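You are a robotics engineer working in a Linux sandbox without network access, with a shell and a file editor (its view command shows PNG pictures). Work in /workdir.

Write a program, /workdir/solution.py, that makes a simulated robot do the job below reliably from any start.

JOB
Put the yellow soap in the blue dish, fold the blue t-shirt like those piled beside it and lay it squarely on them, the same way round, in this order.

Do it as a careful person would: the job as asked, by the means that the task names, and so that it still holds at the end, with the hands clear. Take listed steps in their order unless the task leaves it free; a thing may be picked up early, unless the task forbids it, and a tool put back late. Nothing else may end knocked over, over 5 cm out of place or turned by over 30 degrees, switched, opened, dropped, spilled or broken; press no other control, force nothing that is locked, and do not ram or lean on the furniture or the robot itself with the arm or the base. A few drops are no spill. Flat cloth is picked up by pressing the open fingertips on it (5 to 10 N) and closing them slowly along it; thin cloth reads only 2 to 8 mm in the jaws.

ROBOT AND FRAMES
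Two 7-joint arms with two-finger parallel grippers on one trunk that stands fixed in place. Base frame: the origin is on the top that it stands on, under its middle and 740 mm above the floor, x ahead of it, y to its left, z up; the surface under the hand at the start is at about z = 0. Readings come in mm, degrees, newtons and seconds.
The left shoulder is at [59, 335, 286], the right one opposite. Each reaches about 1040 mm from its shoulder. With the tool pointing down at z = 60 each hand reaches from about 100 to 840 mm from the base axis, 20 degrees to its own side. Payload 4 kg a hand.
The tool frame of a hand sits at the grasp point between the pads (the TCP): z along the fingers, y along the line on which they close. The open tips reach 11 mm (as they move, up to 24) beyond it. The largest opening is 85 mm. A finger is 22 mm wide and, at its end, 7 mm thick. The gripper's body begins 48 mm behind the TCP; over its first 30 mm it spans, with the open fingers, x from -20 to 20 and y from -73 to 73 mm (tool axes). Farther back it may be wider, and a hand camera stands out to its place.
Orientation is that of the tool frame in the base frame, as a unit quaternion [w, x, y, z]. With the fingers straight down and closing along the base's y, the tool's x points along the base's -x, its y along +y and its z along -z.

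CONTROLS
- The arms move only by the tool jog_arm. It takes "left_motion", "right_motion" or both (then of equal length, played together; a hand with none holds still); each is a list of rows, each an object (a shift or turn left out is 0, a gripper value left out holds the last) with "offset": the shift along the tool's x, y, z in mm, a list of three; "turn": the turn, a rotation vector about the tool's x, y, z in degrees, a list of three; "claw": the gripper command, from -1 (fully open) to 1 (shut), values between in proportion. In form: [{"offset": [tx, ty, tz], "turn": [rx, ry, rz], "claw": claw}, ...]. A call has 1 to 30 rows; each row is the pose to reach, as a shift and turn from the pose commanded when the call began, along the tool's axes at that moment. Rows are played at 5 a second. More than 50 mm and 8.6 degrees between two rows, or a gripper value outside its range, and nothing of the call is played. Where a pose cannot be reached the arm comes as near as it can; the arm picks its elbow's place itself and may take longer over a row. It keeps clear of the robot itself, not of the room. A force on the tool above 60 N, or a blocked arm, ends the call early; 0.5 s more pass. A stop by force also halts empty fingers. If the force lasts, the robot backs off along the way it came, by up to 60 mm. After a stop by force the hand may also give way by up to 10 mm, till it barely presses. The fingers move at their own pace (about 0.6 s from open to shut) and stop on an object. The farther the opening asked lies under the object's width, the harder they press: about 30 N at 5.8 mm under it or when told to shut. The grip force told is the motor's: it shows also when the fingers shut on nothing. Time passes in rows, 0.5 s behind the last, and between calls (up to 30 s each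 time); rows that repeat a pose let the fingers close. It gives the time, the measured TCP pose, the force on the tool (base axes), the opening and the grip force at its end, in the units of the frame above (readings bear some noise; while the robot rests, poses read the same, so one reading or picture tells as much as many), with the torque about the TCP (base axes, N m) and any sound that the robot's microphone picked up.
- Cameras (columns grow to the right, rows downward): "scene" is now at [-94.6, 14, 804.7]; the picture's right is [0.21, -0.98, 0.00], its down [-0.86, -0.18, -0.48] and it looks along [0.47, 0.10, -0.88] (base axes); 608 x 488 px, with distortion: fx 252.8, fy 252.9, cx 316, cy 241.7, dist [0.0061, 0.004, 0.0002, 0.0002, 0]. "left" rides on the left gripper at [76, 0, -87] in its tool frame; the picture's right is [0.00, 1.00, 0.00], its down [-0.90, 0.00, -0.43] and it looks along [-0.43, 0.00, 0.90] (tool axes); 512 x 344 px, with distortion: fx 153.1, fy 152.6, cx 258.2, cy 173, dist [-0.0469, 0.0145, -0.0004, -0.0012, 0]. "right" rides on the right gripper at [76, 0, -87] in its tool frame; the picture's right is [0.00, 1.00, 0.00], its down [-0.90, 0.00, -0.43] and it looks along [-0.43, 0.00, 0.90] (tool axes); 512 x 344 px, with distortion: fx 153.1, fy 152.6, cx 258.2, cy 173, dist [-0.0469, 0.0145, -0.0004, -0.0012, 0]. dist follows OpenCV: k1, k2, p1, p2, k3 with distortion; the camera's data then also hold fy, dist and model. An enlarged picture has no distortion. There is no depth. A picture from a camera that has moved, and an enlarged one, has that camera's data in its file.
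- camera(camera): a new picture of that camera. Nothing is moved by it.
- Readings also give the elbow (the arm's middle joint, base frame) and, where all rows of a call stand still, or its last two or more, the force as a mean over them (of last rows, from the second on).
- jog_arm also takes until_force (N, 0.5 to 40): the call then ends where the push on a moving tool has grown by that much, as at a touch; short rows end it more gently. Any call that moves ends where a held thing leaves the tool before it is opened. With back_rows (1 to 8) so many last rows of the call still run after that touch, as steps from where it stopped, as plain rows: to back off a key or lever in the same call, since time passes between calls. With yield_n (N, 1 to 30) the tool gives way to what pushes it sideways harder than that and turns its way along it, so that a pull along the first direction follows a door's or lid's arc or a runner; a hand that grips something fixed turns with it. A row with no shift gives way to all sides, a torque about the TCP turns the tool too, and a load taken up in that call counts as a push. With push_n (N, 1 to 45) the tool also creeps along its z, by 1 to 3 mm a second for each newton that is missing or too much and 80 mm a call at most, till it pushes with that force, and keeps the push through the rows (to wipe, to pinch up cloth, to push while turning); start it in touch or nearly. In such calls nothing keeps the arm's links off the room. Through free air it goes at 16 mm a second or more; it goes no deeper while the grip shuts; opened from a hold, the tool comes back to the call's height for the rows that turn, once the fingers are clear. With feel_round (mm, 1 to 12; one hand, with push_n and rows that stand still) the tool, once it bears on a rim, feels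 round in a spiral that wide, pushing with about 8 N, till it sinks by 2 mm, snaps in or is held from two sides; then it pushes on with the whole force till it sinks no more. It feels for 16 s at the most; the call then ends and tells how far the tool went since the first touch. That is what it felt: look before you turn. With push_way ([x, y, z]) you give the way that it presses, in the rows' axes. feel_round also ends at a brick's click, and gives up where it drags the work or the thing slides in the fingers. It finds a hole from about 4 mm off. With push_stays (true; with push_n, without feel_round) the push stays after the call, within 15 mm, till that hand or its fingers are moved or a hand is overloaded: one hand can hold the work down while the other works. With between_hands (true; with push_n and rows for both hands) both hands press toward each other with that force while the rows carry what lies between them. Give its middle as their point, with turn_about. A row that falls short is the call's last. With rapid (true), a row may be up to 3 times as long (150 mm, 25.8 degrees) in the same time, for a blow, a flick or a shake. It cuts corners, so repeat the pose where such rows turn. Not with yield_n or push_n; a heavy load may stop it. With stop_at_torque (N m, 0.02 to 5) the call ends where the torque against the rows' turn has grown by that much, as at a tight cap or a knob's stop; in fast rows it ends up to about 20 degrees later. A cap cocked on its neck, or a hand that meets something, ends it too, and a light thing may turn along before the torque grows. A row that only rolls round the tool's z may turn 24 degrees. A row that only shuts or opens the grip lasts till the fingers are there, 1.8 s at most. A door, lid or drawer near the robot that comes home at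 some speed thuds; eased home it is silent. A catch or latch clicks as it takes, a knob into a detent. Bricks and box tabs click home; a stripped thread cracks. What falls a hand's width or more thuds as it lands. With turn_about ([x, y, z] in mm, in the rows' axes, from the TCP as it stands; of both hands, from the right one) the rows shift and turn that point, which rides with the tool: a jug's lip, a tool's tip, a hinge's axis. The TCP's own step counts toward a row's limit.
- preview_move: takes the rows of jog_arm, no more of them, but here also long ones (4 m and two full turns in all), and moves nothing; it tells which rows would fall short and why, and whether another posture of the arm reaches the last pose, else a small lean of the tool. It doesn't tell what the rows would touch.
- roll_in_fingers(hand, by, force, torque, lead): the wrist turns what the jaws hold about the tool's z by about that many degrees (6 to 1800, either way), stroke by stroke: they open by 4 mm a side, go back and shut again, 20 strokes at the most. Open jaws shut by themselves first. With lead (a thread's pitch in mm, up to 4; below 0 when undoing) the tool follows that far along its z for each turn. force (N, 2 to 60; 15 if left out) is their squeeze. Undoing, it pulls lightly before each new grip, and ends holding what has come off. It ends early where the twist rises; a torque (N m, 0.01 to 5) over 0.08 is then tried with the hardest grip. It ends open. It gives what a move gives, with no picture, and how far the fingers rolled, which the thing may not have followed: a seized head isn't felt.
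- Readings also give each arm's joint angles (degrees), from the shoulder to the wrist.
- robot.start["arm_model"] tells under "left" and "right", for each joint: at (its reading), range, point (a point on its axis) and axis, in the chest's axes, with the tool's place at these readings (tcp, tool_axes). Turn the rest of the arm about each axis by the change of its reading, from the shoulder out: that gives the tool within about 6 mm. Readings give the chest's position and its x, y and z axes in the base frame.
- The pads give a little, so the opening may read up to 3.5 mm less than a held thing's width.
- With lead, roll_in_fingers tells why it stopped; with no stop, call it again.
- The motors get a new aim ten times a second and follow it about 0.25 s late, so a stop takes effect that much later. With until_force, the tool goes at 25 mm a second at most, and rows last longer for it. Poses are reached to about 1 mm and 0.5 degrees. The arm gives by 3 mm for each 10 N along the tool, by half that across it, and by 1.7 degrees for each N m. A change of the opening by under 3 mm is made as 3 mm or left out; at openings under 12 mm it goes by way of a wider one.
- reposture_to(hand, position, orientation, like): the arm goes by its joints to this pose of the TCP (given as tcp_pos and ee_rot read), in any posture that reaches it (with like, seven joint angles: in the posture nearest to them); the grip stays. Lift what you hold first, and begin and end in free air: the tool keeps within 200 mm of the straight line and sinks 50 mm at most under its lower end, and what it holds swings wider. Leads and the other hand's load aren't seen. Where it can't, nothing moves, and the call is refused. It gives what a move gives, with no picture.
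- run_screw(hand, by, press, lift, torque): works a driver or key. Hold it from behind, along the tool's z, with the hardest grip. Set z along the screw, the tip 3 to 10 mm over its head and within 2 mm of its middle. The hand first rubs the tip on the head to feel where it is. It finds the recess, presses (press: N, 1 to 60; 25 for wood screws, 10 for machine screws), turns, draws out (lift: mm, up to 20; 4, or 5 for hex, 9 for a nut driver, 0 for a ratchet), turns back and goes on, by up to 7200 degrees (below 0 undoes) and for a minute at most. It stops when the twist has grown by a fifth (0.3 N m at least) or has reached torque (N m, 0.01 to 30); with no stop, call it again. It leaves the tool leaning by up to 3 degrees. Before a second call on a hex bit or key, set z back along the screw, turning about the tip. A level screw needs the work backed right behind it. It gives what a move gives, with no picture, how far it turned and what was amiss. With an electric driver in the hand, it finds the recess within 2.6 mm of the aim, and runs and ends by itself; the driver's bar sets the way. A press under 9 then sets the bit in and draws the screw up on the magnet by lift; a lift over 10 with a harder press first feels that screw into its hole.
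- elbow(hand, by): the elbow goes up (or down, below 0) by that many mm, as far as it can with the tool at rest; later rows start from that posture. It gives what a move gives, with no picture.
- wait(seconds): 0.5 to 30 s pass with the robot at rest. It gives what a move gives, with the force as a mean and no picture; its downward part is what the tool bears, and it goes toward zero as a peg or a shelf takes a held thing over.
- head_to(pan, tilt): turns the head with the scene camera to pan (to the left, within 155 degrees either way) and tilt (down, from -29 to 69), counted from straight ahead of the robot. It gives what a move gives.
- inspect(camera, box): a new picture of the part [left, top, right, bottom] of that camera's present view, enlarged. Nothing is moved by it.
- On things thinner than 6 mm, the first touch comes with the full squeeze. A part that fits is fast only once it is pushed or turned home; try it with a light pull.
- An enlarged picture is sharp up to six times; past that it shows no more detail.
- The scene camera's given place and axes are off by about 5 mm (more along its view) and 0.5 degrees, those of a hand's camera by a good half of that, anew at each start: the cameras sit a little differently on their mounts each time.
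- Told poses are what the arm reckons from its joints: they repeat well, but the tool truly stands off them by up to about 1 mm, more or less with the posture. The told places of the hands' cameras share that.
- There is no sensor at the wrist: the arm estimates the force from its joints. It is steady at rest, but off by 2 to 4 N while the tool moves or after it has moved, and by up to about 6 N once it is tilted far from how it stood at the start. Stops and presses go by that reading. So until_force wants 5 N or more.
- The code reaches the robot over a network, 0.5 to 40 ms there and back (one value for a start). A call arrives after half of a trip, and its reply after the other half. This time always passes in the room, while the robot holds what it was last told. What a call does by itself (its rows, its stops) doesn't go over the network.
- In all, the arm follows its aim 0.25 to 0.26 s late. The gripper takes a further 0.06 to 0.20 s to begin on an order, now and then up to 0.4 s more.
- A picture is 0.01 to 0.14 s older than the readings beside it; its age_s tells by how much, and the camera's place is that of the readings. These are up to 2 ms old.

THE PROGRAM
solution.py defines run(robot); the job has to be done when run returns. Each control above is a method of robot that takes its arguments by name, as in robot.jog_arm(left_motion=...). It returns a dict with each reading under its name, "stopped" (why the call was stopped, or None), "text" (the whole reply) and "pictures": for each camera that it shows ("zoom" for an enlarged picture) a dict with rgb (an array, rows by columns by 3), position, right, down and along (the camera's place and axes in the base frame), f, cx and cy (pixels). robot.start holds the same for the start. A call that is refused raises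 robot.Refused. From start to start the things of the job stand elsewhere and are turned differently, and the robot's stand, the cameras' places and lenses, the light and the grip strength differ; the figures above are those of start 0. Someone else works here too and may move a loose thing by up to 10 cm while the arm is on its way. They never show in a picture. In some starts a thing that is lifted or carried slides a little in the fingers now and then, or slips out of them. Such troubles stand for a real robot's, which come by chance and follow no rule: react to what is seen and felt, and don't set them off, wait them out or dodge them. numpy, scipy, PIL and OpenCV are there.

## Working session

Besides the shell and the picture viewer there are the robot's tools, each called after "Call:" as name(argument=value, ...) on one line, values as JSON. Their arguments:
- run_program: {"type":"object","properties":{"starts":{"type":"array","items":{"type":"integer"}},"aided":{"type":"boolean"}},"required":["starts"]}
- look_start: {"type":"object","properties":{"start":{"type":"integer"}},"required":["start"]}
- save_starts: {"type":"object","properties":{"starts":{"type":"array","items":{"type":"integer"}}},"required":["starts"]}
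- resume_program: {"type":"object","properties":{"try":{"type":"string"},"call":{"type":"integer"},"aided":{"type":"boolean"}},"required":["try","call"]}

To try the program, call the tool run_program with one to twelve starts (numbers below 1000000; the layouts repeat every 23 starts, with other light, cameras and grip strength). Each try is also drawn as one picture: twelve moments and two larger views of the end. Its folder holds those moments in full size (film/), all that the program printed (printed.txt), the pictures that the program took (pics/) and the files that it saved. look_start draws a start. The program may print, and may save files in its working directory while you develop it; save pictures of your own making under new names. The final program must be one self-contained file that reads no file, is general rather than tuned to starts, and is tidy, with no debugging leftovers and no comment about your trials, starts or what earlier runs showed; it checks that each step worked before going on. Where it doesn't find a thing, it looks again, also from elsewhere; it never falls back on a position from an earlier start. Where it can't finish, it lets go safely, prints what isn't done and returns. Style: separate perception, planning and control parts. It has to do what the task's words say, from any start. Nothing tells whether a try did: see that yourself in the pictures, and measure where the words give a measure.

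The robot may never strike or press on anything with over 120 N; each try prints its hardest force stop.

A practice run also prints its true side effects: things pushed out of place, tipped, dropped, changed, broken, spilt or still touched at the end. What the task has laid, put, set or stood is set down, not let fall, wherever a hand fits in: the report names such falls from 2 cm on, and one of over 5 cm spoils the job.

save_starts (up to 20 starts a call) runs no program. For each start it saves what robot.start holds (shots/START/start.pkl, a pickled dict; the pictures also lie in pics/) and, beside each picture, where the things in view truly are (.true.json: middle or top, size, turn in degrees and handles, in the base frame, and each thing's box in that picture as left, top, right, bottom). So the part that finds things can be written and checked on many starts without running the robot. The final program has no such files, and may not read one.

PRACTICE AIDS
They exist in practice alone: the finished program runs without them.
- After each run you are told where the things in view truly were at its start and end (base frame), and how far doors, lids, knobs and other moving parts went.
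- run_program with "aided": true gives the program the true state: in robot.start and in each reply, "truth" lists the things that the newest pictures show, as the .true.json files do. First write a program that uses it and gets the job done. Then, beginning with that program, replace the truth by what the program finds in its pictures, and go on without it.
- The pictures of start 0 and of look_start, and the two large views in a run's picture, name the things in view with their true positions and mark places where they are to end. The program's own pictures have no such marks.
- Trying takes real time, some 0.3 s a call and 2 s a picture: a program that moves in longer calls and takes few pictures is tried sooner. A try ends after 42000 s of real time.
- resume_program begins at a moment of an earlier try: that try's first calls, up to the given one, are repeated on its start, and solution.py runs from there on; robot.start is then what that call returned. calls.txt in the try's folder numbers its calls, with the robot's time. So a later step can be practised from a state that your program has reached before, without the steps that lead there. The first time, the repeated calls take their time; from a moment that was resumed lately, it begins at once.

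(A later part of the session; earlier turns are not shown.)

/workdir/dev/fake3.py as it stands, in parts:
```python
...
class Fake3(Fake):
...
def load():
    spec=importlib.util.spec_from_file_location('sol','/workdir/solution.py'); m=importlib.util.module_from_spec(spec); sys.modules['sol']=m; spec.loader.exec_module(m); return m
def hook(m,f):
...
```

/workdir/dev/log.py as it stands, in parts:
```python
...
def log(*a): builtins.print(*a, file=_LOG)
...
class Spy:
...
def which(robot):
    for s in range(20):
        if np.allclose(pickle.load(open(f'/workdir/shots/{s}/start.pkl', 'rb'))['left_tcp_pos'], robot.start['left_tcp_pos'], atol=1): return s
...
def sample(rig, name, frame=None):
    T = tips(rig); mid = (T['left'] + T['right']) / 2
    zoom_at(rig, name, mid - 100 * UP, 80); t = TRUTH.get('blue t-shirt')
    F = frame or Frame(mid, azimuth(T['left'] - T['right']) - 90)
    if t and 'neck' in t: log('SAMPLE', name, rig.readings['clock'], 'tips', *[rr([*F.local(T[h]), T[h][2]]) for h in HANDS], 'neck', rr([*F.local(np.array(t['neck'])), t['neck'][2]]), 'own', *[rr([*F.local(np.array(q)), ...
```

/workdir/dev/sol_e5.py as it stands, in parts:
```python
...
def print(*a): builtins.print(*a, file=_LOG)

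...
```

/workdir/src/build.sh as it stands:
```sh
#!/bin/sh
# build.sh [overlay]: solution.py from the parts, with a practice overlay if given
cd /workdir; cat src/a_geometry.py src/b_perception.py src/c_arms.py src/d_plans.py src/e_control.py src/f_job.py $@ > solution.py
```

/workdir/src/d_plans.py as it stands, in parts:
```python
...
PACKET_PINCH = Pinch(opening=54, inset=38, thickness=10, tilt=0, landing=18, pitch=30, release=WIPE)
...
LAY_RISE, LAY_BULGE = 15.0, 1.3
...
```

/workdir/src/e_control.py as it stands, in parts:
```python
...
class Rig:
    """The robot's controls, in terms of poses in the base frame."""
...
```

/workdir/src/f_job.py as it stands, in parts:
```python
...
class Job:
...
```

```bash
cd /workdir; echo ------; cat dev/log.py; echo ------; cat dev/o_plain.py; echo ------; cat dev/o_v3.py; echo -----; cat dev/fake3.py
```

```text
------


# ---- practice overlay: logging
import time, pickle, builtins, traceback, os
T0 = time.time(); _LOG = open('log.txt', 'w', buffering=1); TRUTH = {}; STATE = {'n': 0}
def log(*a): builtins.print(*a, file=_LOG)
def rr(x): return np.round(np.asarray(x, float)).astype(int).tolist()
class Spy:
    def __init__(s, r): s.r = r; s.start = r.start; s.Refused = r.Refused
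    def __getattr__(s, k):
        def call(**kw):
            STATE['n'] += 1
            try: rep = getattr(s.r, k)(**kw)
            except s.r.Refused as e:
                log(STATE['n'], k, 'REFUSED', e); raise
            for t in rep.get('truth') or []: TRUTH[t['name']] = t
            if 'clock' in rep and k != 'camera':
                hs = [h for h in HANDS if h + '_motion' in kw or kw.get('hand') == h]
                log(STATE['n'], k[:3], f"t={rep['clock']} real={time.time()-T0:.0f}", *[f"{h[0].upper()}{rr(rep[h+'_tcp_pos'])} F{rr(rep[h+'_wrist_force'])} w={rep[h+'_grip_width']} g={rep[h+'_finger_force']}" for h in hs],
                    *[x for x in kw if 'motion' not in x and k == 'jog_arm'], rep['stopped'] or '', *[l for l in rep['text'].split('\n') if 'reach' in l or 'short' in l or 'would' in l or 'ound' in l])
            return rep
        return call
_locate = Job.locate
def locate(self, name, *a, **k):
    s = _locate(self, name, *a, **k); b = s.box
    t = TRUTH.get({'pile': 'folded red t-shirt', 'dish': 'blue dish', 'soap': 'yellow soap'}.get(name, name))
    log('SEEN', name, rr(b.origin[:2]), rr([b.yaw, b.length, b.width]), 'truth', t and {k: (rr(v) if not isinstance(v, str) else v) for k, v in t.items() if k != 'name' and not isinstance(v, dict)})
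    if 't-shirt' in name:
        STATE['v'] = STATE.get('v', 0) + 1
        pickle.dump({'picture': s.view.picture, 'balls': s.view.balls, 'height': s.view.height, 'truth': dict(TRUTH), 'box': (b.origin, b.yaw)}, open(f'cloth{STATE["v"]}.pkl', 'wb'))
    return s
Job.locate = locate
def which(robot):
    for s in range(20):
        if np.allclose(pickle.load(open(f'/workdir/shots/{s}/start.pkl', 'rb'))['left_tcp_pos'], robot.start['left_tcp_pos'], atol=1): return s
def snap(rig, name, cam='scene'):
    if 'Fake' in type(rig.robot.r).__name__: return
    p = rig.robot.camera(camera=cam)['pictures'][cam]; cv2.imwrite(f'v_{name}.png', p['rgb'][:, :, ::-1])
def zoom_at(rig, name, point, half=60, cam='scene'):
    if 'Fake' in type(rig.robot.r).__name__: return
    p = rig.robot.start['pictures'][cam]; d = point - np.array(p['position'])
    c = p['cx'] + p['f'] * (d @ p['right']) / (d @ p['along']); r = p['cy'] + p['f'] * (d @ p['down']) / (d @ p['along'])
    p = rig.robot.inspect(camera=cam, box=[max(int(c - half), 0), max(int(r - half), 0), int(c + half), int(r + half)])['pictures']['zoom']; cv2.imwrite(f'v_{name}.png', p['rgb'][:, :, ::-1])
def tips(rig): return {h: p.position + 24 * p.rotation.apply(UP) for h, p in rig.poses().items()}
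def sample(rig, name, frame=None):
    T = tips(rig); mid = (T['left'] + T['right']) / 2
    zoom_at(rig, name, mid - 100 * UP, 80); t = TRUTH.get('blue t-shirt')
    F = frame or Frame(mid, azimuth(T['left'] - T['right']) - 90)
    if t and 'neck' in t: log('SAMPLE', name, rig.readings['clock'], 'tips', *[rr([*F.local(T[h]), T[h][2]]) for h in HANDS], 'neck', rr([*F.local(np.array(t['neck'])), t['neck'][2]]), 'own', *[rr([*F.local(np.array(q)), q[2]]) for q in t['own_corners']])
------
_run = run
def run(robot):
    try: _run(Spy(robot))
    except Exception: log(traceback.format_exc())
------
V = {}
_carry = Rig.carry
def carry(self, paths):
    n = len(paths['left'])
    def part(a, b): _carry(self, {h: p[a:b] for h, p in paths.items()})
    if n != 16:
        STATE['c'] = STATE.get('c', 0) + 1
        _carry(self, paths)
        if 'Fake' not in type(self.robot.r).__name__:
            for h in HANDS:
                if self.pose(h).position[0] < 400:
                    p = self.robot.inspect(camera=h, box=[178, 120, 338, 250])['pictures']['zoom']; cv2.imwrite(f'v_g{STATE["c"]}{h[0]}.png', p['rgb'][:, :, ::-1])
        return
    if V['lay'] == 'S':
        cuts = [0, 3, 4, 5, 7, 8, 9, 10, 11, 12, 13, 16]
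    else:
        cuts = [0, 7, 8, 8, 8, 9, 16]
    for k, (a, b) in enumerate(zip(cuts, cuts[1:])):
        part(min(a, b - 1), b); sample(self, f'l{k:02d}', V['job'].pile if b > 6 else None)
Rig.carry = carry
_init = Job.__init__
def init(self, robot): _init(self, robot); V['job'] = self
Job.__init__ = init
_run = run
def run(robot):
    k = which(robot); V['lay'] = 'WS'[k % 3 == 1]
    if k in (1, 7, 11): globals().update(CUFF_MARGIN=7.0, CUFF_PINCH=replace(SIDE_PINCH, tilt=0))
    log(k, V, CUFF_MARGIN)
    try: _run(Spy(robot))
    except Exception: log(traceback.format_exc())
-----
"""fake2 + drawn pictures + a polygon for the cloth: runs the whole program offline"""
import sys, time, importlib.util, numpy as np, cv2, json, traceback
sys.path.insert(0,'/workdir/dev')
from fake2 import Fake, G, Rot
class Fake3(Fake):
    def __init__(s,n,m):
        super().__init__(n); s.m=m; T={t['name']:t for t in s.start['truth']}; s.T=T
        B=lambda t,off,l,w,top: m.Box(m.flat(t['centre']),t['yaw']+off,l,w,top)
        s.pile=B(T['folded red t-shirt'],-90,232,208,41); s.soap=B(T['yellow soap'],90,75,45,30); s.dish=B(T['blue dish'],0,120,90,22)
        s.F=m.Frame(np.array([78.,54-100*(n%23==7),0]),4)
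        half=[(0,0),(-5,45),(-18,70),(10,182),(96,277),(205,222),(190,182),(483,182)]
        s.poly=np.array(half+[(u,-v) for u,v in half[::-1]],float); s.z=3; s.stage=0; s.held=0
    def camera(s,camera):
        m=s.m; x,X,_,_=s.A[camera].forward(s.q[camera])
        p=dict(position=x+X@[76,0,-87],right=X@[0,1,0],down=X@m.unit([-.9,0,-.43]),along=X@m.unit([-.43,0,.9]),f=153.,fy=153.,cx=258.,cy=173.,dist=[0]*5)
        im=np.zeros((344,512,3),np.uint8); im[:]=(160,105,60)
        def draw(P,z,c):
            P=np.array(P,float); P=np.concatenate([np.linspace(a,b,20) for a,b in zip(P,np.roll(P,-1,0))]); P[:,2]=z; d=P-p['position']; dz=np.maximum(d@p['along'],5)
            uv=np.c_[258+153*(d@p['right'])/dz,173+153*(d@p['down'])/dz]; cv2.fillPoly(im,[np.round(uv*16).astype(np.int32)],c,cv2.LINE_AA,4)
        draw(s.dish.corners(),18,(70,120,160)); draw(s.pile.corners(),31,(220,110,100))
        draw([s.pile.point(55+45*np.cos(a),45*np.sin(a)) for a in np.linspace(0,6.2,20)],41,(240,210,150))
        draw(s.soap.corners(),26,(230,205,140)); draw([s.F.point(u,v) for u,v in s.poly],s.z,(150,185,205))
        if s.z>50: draw([s.pile.point(55+45*np.cos(a),45*np.sin(a)) for a in np.linspace(0,6.2,20)],55,(240,210,150))
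        p['rgb']=im; r=s.rep(); r['pictures']={camera:p}; return r
    def jog_arm(s,**kw):
        m=s.m; w0=dict(s.w); r=super().jog_arm(**kw)
        for h in s.A:
            if h+'_motion' not in kw: continue
            P=np.array(r[h+'_tcp_pos'])
            if 'until_force' in kw and s.w[h]==0 and s.pile.outside(P)<0 and P[2]<66:
                s.q[h],_=s.A[h].solve(s.q[h],G['Pose'](np.array([P[0],P[1],65.3]),Rot.from_matrix(s.A[h].forward(s.q[h])[1]))); r=s.rep(); r['stopped']='touch'
            elif s.w[h]==0 and w0[h]>0 and P[2]<60: s.held=45 if s.soap.outside(P)<0 else 4; r=s.rep()
            elif s.w[h]>0 and s.held==45:
                s.held=0; s.soap=m.Box(m.flat(P),s.dish.yaw,75,45,30); r=s.rep()
        return r
def load():
    spec=importlib.util.spec_from_file_location('sol','/workdir/solution.py'); m=importlib.util.module_from_spec(spec); sys.modules['sol']=m; spec.loader.exec_module(m); return m
def hook(m,f):
    def after(name,fn):
        o=getattr(m,name)
        def w(*a,**k):
            f.pending=lambda: fn(*a,**k); return o(*a,**k)
        setattr(m,name,w)
    def side(hc,cuff,crease,sd,drag):
        lim=sd*f.F.local(crease.origin)[1]; f.F.origin=f.F.origin+0.7*drag; f.poly[:,1]=sd*np.minimum(sd*f.poly[:,1],lim); f.z=6
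    def hem(*a): f.poly[:,0]=np.minimum(f.poly[:,0],222); f.F.origin=f.F.origin+[40,0,0]; f.z=12
    def trn(packet,goal,angle,*a):
        f.poly=f.F.local(np.array([f.F.point(u,v) for u,v in f.poly]))-f.F.local(packet.origin); f.F=m.Frame(goal,f.F.yaw+angle)
    def lay(arms,hand,packet,outline,pile,*a): f.F=m.Frame(pile.origin,pile.yaw); f.z=53
    after('plan_side_fold',side); after('plan_hem_fold',hem); after('plan_turn',trn); after('plan_lay',lay)
    for name in ('move_cloth','slide_cloth'):
        def mk(o):
            def w(*a,**k):
                r=o(*a,**k); f.pending(); f.pending=lambda:None; f.marks.append(round(f.t)); return r
            return w
        setattr(m.Rig,name,mk(getattr(m.Rig,name)))
    f.marks=[]
if __name__=='__main__':
    for n in sys.argv[1:]:
        t=time.process_time(); m=load(); f=Fake3(int(n),m); hook(m,f)
        try: m.run(f)
        except Exception: traceback.print_exc()
        print(n,'time',round(f.t),f.marks,'calls',f.n,'repostures',f.rp,'cpu',round(time.process_time()-t),f.notes,flush=True)
```

```bash
cd /workdir; ls dev; cat dev/chk.py; echo -----; cat dev/cl.py; echo ----; cat dev/res.py; echo ----; cat dev/grips.sh; echo; cat dev/ed.py; ls runs | tail -30
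```

```text
chk.py
cl.py
collect.py
e1.py
e2.py
e3.py
e4.py
e5.py
ed.py
fake.py
fake2.py
fake3.py
feas.py
feas2.py
fold0.py
fold1.py
grips.sh
kin.py
last.sh
lib0.py
log.py
m.png
m1.png
mont.py
o_plain.py
o_r1.py
o_soap.py
o_v1.py
o_v2.py
o_v3.py
ortho.py
own.py
pall.py
pl.py
pshow.py
ptest.py
res.py
room.py
scenes0.png
scenes1.png
skew.py
soapf.py
sol_e5.py
st.py
st2.py
stats.py
t1.py
top.py
views.py
vm.py
wing.py
wing2.py
"""chk.py RUN starts: the program's own final check on saved pictures"""
import sys, pickle, glob
exec(open('/workdir/src/a_geometry.py').read()+open('/workdir/src/b_perception.py').read())
r=lambda x: np.round(x).astype(int).tolist()
for s in sys.argv[2:]:
    fs=sorted(glob.glob(f'/workdir/runs/{sys.argv[1]}_start{s}/cloth*.pkl'),key=lambda f:int(f.split('cloth')[-1][:-4]))
    D=pickle.load(open(fs[-1],'rb')); pi=D['truth']['folded red t-shirt']; P=Box(flat(pi['centre']),pi['yaw']-90,233,210)
    S=find_cloth(TopView(D['picture'],D['balls'],55)); b=fit_packet(S.patch,P.yaw); L=P.local(S.patch.outline)
    print(s,'print',shows_print(b,S),'off',r(P.local(b.origin)),'yaw',r(b.yaw-P.yaw),'LW',r([b.length,b.width]),'corners',r(P.outside(b.corners())),'stick',r(b.outside(S.patch.outline).max()),'extent-true n/f/r/l',r([-L[:,0].min()-122,L[:,0].max()-122,-L[:,1].min()-107.5,L[:,1].max()-107.5]),'fill',round(S.patch.area/(S.patch.box().length*S.patch.box().width),2))
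-----
"""cl.py RUN cols scale which(1-based, or -1 last) starts... : top views of the cloth sightings"""
import sys, pickle, glob, os
sys.path.insert(0,'/workdir/dev')
exec(open('/workdir/src/a_geometry.py').read()+open('/workdir/src/b_perception.py').read())
from ortho import project
def crop(p,c,yaw,z,r,s):
    F=Frame(flat(c),yaw); U,W=np.meshgrid(np.arange(r,-r,-1/s),np.arange(r,-r,-1/s),indexing='ij')
    uv=np.nan_to_num(project(p,F.origin+U[...,None]*F.along+W[...,None]*F.across+z*UP),nan=-9).astype(np.float32)
    im=cv2.remap(p['rgb'],uv[...,0],uv[...,1],cv2.INTER_CUBIC)
    return im,lambda P:tuple(int(round((r-a)*s)) for a in F.local(P)[::-1])
if __name__=='__main__':
    run,cols,size,r=sys.argv[1],int(sys.argv[2]),int(sys.argv[3]),float(sys.argv[4]); ims=[]
    for s in sys.argv[6:]:
        fs=sorted(glob.glob(f'/workdir/runs/{run}_start{s}/cloth*.pkl'),key=lambda f:int(f.split('cloth')[-1][:-4]))
        for k in map(int,sys.argv[5].split(',')):
            if not fs or k>len(fs): continue
            D=pickle.load(open(fs[k-1 if k>0 else k],'rb')); pi=D['truth']['folded red t-shirt']; c=D['box'][0]; yaw=0
            on=np.linalg.norm(c[:2]-pi['centre'][:2])<120
            if on: c,yaw=pi['centre'],pi['yaw']-90
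            im,px=crop(D['picture'],c,yaw,D['height'],r,size/2/r); im=cv2.resize(im,(size,size))
            g=im.astype(np.float32); m=np.percentile(g[size//3:2*size//3,size//3:2*size//3,1],70); im=np.clip(255*(g/m*0.8)**1.6,0,255).astype(np.uint8)
            if on:
                for q in Box(flat(c),yaw,244,215).corners(): cv2.drawMarker(im,px(q),(0,255,0),cv2.MARKER_CROSS,9)
            t=D['truth']['blue t-shirt']
            cv2.putText(im,f"{s}:{k} z{t.get('top_z','')}",(2,12),0,.45,(255,255,0)); ims.append(im)
    while len(ims)%cols: ims.append(ims[0]*0)
    cv2.imwrite('/workdir/dev/m.png',np.vstack([np.hstack(ims[i:i+cols]) for i in range(0,len(ims),cols)])[:,:,::-1])
----
import sys, pickle, glob
exec(open('/workdir/src/a_geometry.py').read()+open('/workdir/src/b_perception.py').read())
r=lambda x: np.round(x).astype(int).tolist()
for s in sys.argv[2:]:
    fs=sorted(glob.glob(f'/workdir/runs/{sys.argv[1]}_start{s}/cloth*.pkl'),key=lambda f:int(f.split('cloth')[-1][:-4]))
    if not fs: continue
    D=pickle.load(open(fs[-1],'rb')); pi=D['truth']['folded red t-shirt']; t=D['truth']['blue t-shirt']; F=Frame(flat(pi['centre']),pi['yaw']-90)
    c=np.array(t['corners']); L=F.local(c); e=[c[1]-c[0],c[2]-c[1]]; k=int(abs(unit(e[1])@F.along)>abs(unit(e[0])@F.along))
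    print(s,'size',r(np.linalg.norm(e[k][:2])),r(np.linalg.norm(e[1-k][:2])),'yaw',r(wrap(azimuth(e[k])-F.yaw,180)),'over near/far/right/left',r([-L[:,0].min()-122,L[:,0].max()-122,-L[:,1].min()-107.5,L[:,1].max()-107.5]),'top',t['top_z'],
      'hem',[r([*F.local(np.array(q)),q[2]]) for q in t['own_corners'][:2]],'neck',[r([*F.local(np.array(v)),v[2]]) for k,v in t.items() if 'top_edge' in k or 'middle' in k or 'neck' in k])
print(t)
----
r=$1; shift; for s in $@; do echo -n "$r/$s: "; grep push_n /workdir/runs/${r}_start$s/log.txt | grep "L\[.*R\[" | sed -E 's/.*L\[([0-9-]+),[^w]*w=([0-9.]+) g=([0-9.]+) R\[([0-9-]+),[^w]*w=([0-9.]+) g=([0-9.]+).*/L\1:\2(\3) R\4:\5(\6) |/' | tr '\n' ' '; echo; done

def sub(path, *pairs):
    s=open(path).read()
    for a,b in pairs:
        assert s.count(a)==1,(path,a,s.count(a)); s=s.replace(a,b)
    open(path,'w').write(s)
def between(path,a,b,new):
    s=open(path).read(); i=s.index(a); j=s.index(b,i) if b else len(s); open(path,'w').write(s[:i]+new+s[j:])
012_start6
012_start7
012_start8
012_start9
013_start0
013_start1
013_start10
013_start11
013_start2
013_start3
013_start4
013_start5
013_start6
013_start7
013_start8
013_start9
014_start6
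015_start6
016_start0
016_start1
016_start10
016_start11
016_start2
016_start3
016_start4
016_start5
016_start6
016_start7
016_start8
016_start9
```

```bash
cd /workdir; src/build.sh dev/log.py dev/o_plain.py; mkdir -p /tmp/f; cd /tmp/f; time python /workdir/dev/fake3.py 0; grep -n -A20 Traceback log.txt | head -40; tail -5 log.txt; cat /workdir/dev/fake2.py
```

```text
0 time 283 [102, 134, 170, 205, 261] calls 92 repostures 26 cpu 3 ['call 29 gap 192 limit -1', 'call 31 gap 192 limit 1', 'call 41 gap 266 limit 1', 'call 60 gap 16 limit 2']
102 jog t=274.3 real=3 L[172, 488, 296] F[0, 0, 0] w=85.0 g=0.0 
103 rep t=277.0 real=3 L[173, 488, 296] F[0, 0, 0] w=85.0 g=0.0 
SEEN blue t-shirt [195, 524] [0, 256, 240] truth {'centre': [301, 69, 2], 'corners': [[155, 334, 3], [193, -213, 3], [573, -94, 3], [547, 269, 2]], 'top_z': 7, 'own_corners': [[547, 269, 2], [573, -94, 3], [193, -213, 3], [155, 334, 3]], 'lies_open': 1, 'neck': [78, 54, 2], 'box': [148, -2, 418, 197]}
105 jog t=279.9 real=3 L[392, 431, 233] F[0, 0, 0] w=85.0 g=0.0 
106 rep t=282.6 real=3 L[392, 431, 233] F[0, 0, 0] w=85.0 g=0.0 
"""a stand-in robot without cloth physics, to check plans and code before a slow try"""
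import sys, pickle, json, importlib.util, numpy as np
from scipy.spatial.transform import Rotation as Rot
G = {}; exec(open('/workdir/src/a_geometry.py').read() + open('/workdir/src/c_arms.py').read(), G)
class Fake:
    class Refused(Exception): pass
    def __init__(s, n):
        s.start = pickle.load(open(f'/workdir/shots/{n}/start.pkl', 'rb')); T = {}
        for c in ['scene', 'left', 'right']:
            for t in json.load(open(f'/workdir/shots/{n}/pics/000_{c}.true.json'))['things']: T[t['name']] = t
        s.start['truth'] = list(T.values())
        s.A = {h: G['Arm'](s.start, h) for h in ('left', 'right')}; s.q = {h: s.A[h].at.copy() for h in s.A}; s.w = {h: 85. for h in s.A}; s.t = 0; s.notes = []; s.n = 0; s.rp = 0; s.held = 4.
    def rep(s):
        d = dict(s.start); d['clock'] = round(s.t, 1); d['text'] = ''; d['stopped'] = None
        for h, A in s.A.items():
            x, X, _, _ = A.forward(s.q[h]); q = Rot.from_matrix(X).as_quat()
            d[h + '_tcp_pos'] = np.round(x, 1).tolist(); d[h + '_ee_rot'] = [q[3], *q[:3]]; d[h + '_joint angles'] = np.round(s.q[h], 1).tolist(); d[h + '_grip_width'] = round(max(s.w[h], s.held), 1)
            d[h + '_mean force'] = d[h + '_wrist_force']
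        return d
    def jog_arm(s, left_motion=None, right_motion=None, **kw):
        s.n += 1
        M = {h: m for h, m in (('left', left_motion), ('right', right_motion)) if m}
        X0 = {h: s.A[h].forward(s.q[h])[:2] for h in M}; n = len(next(iter(M.values()))); assert n <= 30 and all(len(m) == n for m in M.values())
        prev = {h: (np.zeros(3), Rot.identity()) for h in M}; gap = 1e9; lim = 1e9
        for i in range(n):
            for h, m in M.items():
                o = np.array(m[i]['offset']); r = Rot.from_rotvec(m[i]['turn'], degrees=True); k = 3 if kw.get('rapid') else 1
                assert np.linalg.norm(o - prev[h][0]) <= 50 * k and np.degrees((prev[h][1].inv() * r).magnitude()) <= 8.6 * k, (h, i, o, prev[h][0])
                prev[h] = (o, r)
                s.q[h], ok = s.A[h].solve(s.q[h], G['Pose'](X0[h][0] + X0[h][1] @ o, Rot.from_matrix(X0[h][1]) * r))
                if not ok: s.notes.append(f'call {s.n} short {h} row {i}')
                lim = min(lim, np.minimum(s.q[h] - s.A[h].range[:, 0], s.A[h].range[:, 1] - s.q[h]).min())
                if 'claw' in m[i]: assert -1 <= m[i]['claw'] <= 1; s.w[h] = (1 - m[i]['claw']) * 42.5
            gap = min(gap, G['gap'](*[s.A[h].balls(s.q[h]) for h in s.A]))
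        if gap < 12 or lim < 3: s.notes.append(f'call {s.n} gap {gap:.0f} limit {lim:.0f}')
        s.t += n * .2 + .5
        return s.rep()
    def reposture_to(s, hand, position, orientation, like):
        w, x, y, z = orientation; s.n += 1; s.rp += 1
        s.q[hand], _ = s.A[hand].solve(np.array(like), G['Pose'](np.array(position), Rot.from_quat([x, y, z, w]))); s.t += 2.7; return s.rep()
    def __getattr__(s, k): return lambda **kw: s.rep()
if __name__ == '__main__':
    for n in sys.argv[1:]:
        spec = importlib.util.spec_from_file_location('sol', '/workdir/solution.py'); m = importlib.util.module_from_spec(spec); sys.modules['sol'] = m; spec.loader.exec_module(m)
        f = Fake(int(n)); (getattr(m, 'fake_run', None) or m.run)(f); print(n, 'time', round(f.t), 'calls', f.n, 'repostures', f.rp, f.notes)
real	0m3.614s
user	0m3.633s
sys	0m0.135s
```

```bash
cd /workdir; cat > dev/o_v4.py <<'EOF'
V = {}
_carry = Rig.carry
def carry(self, paths):
    n = len(paths['left'])
    def part(a, b): _carry(self, {h: p[a:b] for h, p in paths.items()})
    if n != 20: return _carry(self, paths)
    for k, (a, b) in enumerate(((0, 12), (12, 20))):
        part(a, b); sample(self, f'l{k:02d}', V['job'].pile)
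Rig.carry = carry
_init = Job.__init__
def init(self, robot): _init(self, robot); V['job'] = self
Job.__init__ = init
RELEASES = dict(N=((0, 0, 0), (0, 0, 16), (12, 0, 40), (12, 20, 40), (12, 85, 40)),
                C=((0, 0, 0), (0, 0, 16), (12, 3, 40), (20, 10, 40), (45, 12, 40), (38, 30, 40), (38, 85, 40)))
TABLE = {4: '1N', 5: '3N', 7: '1C', 10: '3C', 12: '3N', 13: '1C', 14: '1N', 15: '3C', 16: '3N', 17: '1C', 18: '3C', 19: '1N'}
_run = run
def run(robot):
    k = which(robot); v = TABLE.get(k, '1N')
    globals().update(LAY_BULGE={'1': 1.2, '3': 1.4}[v[0]], PACKET_PINCH=replace(PACKET_PINCH, release=RELEASES[v[1]]))
    log(k, v)
    try: _run(Spy(robot))
    except Exception: log(traceback.format_exc())
EOF
src/build.sh dev/log.py dev/o_v4.py; cd /tmp/f; for n in 4 5 7 10 12 13 14 15 16 17 18 19; do python /workdir/dev/fake3.py $n; grep -c Traceback log.txt; done 2>&1 | cut -c1-330
```

```text
4 time 267 [92, 120, 157, 192, 246] calls 89 repostures 22 cpu 3 ['call 27 gap 188 limit -1', 'call 29 gap 188 limit 1', 'call 37 gap 266 limit 1', 'call 56 gap 15 limit 2']
0
5 time 278 [98, 130, 166, 201, 255] calls 92 repostures 25 cpu 3 ['call 28 gap 192 limit -1', 'call 30 gap 192 limit 1', 'call 40 gap 266 limit 1', 'call 59 gap 15 limit 2']
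0
7 time 271 [96, 132, 172, 198, 252] calls 92 repostures 26 cpu 3 ['call 53 gap 281 limit 2', 'call 62 gap 78 limit 3']
0
10 time 279 [98, 130, 166, 201, 258] calls 92 repostures 25 cpu 3 ['call 28 gap 192 limit -1', 'call 30 gap 192 limit 1', 'call 40 gap 266 limit 1', 'call 59 gap 15 limit 2']
0
12 time 266 [92, 120, 157, 192, 246] calls 89 repostures 22 cpu 3 ['call 27 gap 188 limit -1', 'call 29 gap 188 limit 1', 'call 37 gap 266 limit 1', 'call 56 gap 16 limit 2']
0
13 time 269 [93, 122, 158, 193, 248] calls 89 repostures 22 cpu 3 ['call 27 gap 188 limit -1', 'call 29 gap 188 limit 1', 'call 37 gap 266 limit 1', 'call 56 gap 16 limit 2']
0
14 time 281 [98, 130, 166, 201, 257] calls 92 repostures 25 cpu 3 ['call 28 gap 193 limit -1', 'call 30 gap 193 limit 1', 'call 40 gap 266 limit 1', 'call 59 gap 16 limit 2']
0
15 time 262 [93, 122, 155, 187, 242] calls 87 repostures 20 cpu 4 ['call 27 gap 188 limit -1', 'call 29 gap 188 limit 1', 'call 37 gap 266 limit 1', 'call 55 gap 16 limit 2']
0
16 time 277 [98, 130, 166, 201, 256] calls 92 repostures 25 cpu 4 ['call 28 gap 192 limit -1', 'call 30 gap 192 limit 1', 'call 40 gap 266 limit 1', 'call 59 gap 16 limit 2']
0
17 time 274 [94, 123, 160, 194, 250] calls 90 repostures 23 cpu 4 ['call 28 gap 188 limit -1', 'call 30 gap 187 limit 1', 'call 38 gap 266 limit 1', 'call 57 gap 15 limit 2']
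0
18 time 270 [92, 121, 157, 192, 248] calls 89 repostures 22 cpu 3 ['call 27 gap 188 limit -1', 'call 29 gap 188 limit 1', 'call 37 gap 266 limit 1', 'call 56 gap 15 limit 2']
0
19 time 277 [99, 128, 164, 199, 254] calls 91 repostures 24 cpu 3 ['call 29 gap 188 limit -1', 'call 31 gap 188 limit 1', 'call 39 gap 266 limit 1', 'call 58 gap 15 limit 2']
0
```

```bash
cd /workdir; cat > dev/rooms.py <<'EOF'
"""rooms.py starts: the room that choose_postures finds for each cloth move, offline"""
import sys; sys.path.insert(0,'/workdir/dev')
from fake3 import *
for n in sys.argv[1:]:
    m=load(); f=Fake3(int(n),m); hook(m,f); o=m.choose_postures; out=[]
    def cp(arms,joints,paths,may_flip=True):
        b,r=o(arms,joints,paths,may_flip)
        if len(paths['left'])>5 or r<20:
            d=[]
            for h,s in b.items():
                J=np.array(s.joints); L=np.minimum(J-arms[h].range[:,0],arms[h].range[:,1]-J); i,j=np.unravel_index(L.argmin(),L.shape)
                d.append(f"{h[0]}{s.room:.0f}(q{j+1}@{i}:{L.min():.1f} {np.round(s.path[i].position).astype(int).tolist()})")
            out.append(f"{r:.0f} "+' '.join(d))
        return b,r
    m.choose_postures=cp; m.run(f); print(n,*out,sep='\n   ')
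EOF
cd /tmp/f; python /workdir/dev/rooms.py 4 7 13; grep -h "reach\|short" /workdir/runs/016_start{0,2,3,4}/log.txt | cut -c1-300 | head -20
```

```text
4
   3 l169(q4@0:36.2 [391, 431, 233]) r3(q6@0:0.9 [313, 133, 456])
   42 l89(q4@14:12.4 [194, 59, 36]) r89(q6@16:31.1 [544, 0, 121])
   15 l89(q6@16:33.1 [540, 67, 121]) r89(q4@14:16.2 [204, -41, 36])
   14 l14(q4@14:1.8 [105, 95, 48]) r40(q4@14:5.7 [117, -70, 48])
   94 l169(q4@0:36.2 [391, 431, 233]) r94(q4@2:27.4 [226, 18, 31])
   40 l53(q4@2:14.0 [332, 177, 31]) r86(q4@2:18.2 [332, 14, 34])
7
   36 l89(q6@16:33.0 [540, 67, 121]) r89(q4@14:16.6 [205, -38, 36])
   25 l89(q4@14:11.7 [193, 63, 36]) r89(q6@16:31.1 [543, 2, 121])
   23 l25(q4@14:3.1 [106, 80, 48]) r23(q4@14:2.9 [117, -87, 48])
   94 l169(q4@0:36.1 [392, 431, 233]) r94(q4@2:24.6 [226, 2, 31])
   34 l53(q4@2:13.9 [332, 177, 31]) r87(q4@2:18.1 [332, 14, 34])
13
   3 l169(q4@0:36.2 [392, 431, 233]) r3(q6@0:0.9 [313, 133, 456])
   42 l89(q4@14:12.4 [194, 59, 36]) r89(q6@16:31.1 [544, 0, 121])
   15 l89(q6@16:33.1 [540, 66, 121]) r89(q4@14:16.4 [204, -40, 36])
   14 l14(q4@14:1.8 [106, 96, 48]) r40(q4@14:5.6 [117, -71, 48])
   94 l169(q4@0:36.2 [392, 431, 233]) r94(q4@2:27.4 [226, 18, 31])
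   48 l66(q4@2:12.3 [332, 177, 31]) r64(q4@2:18.2 [332, 14, 34])
```

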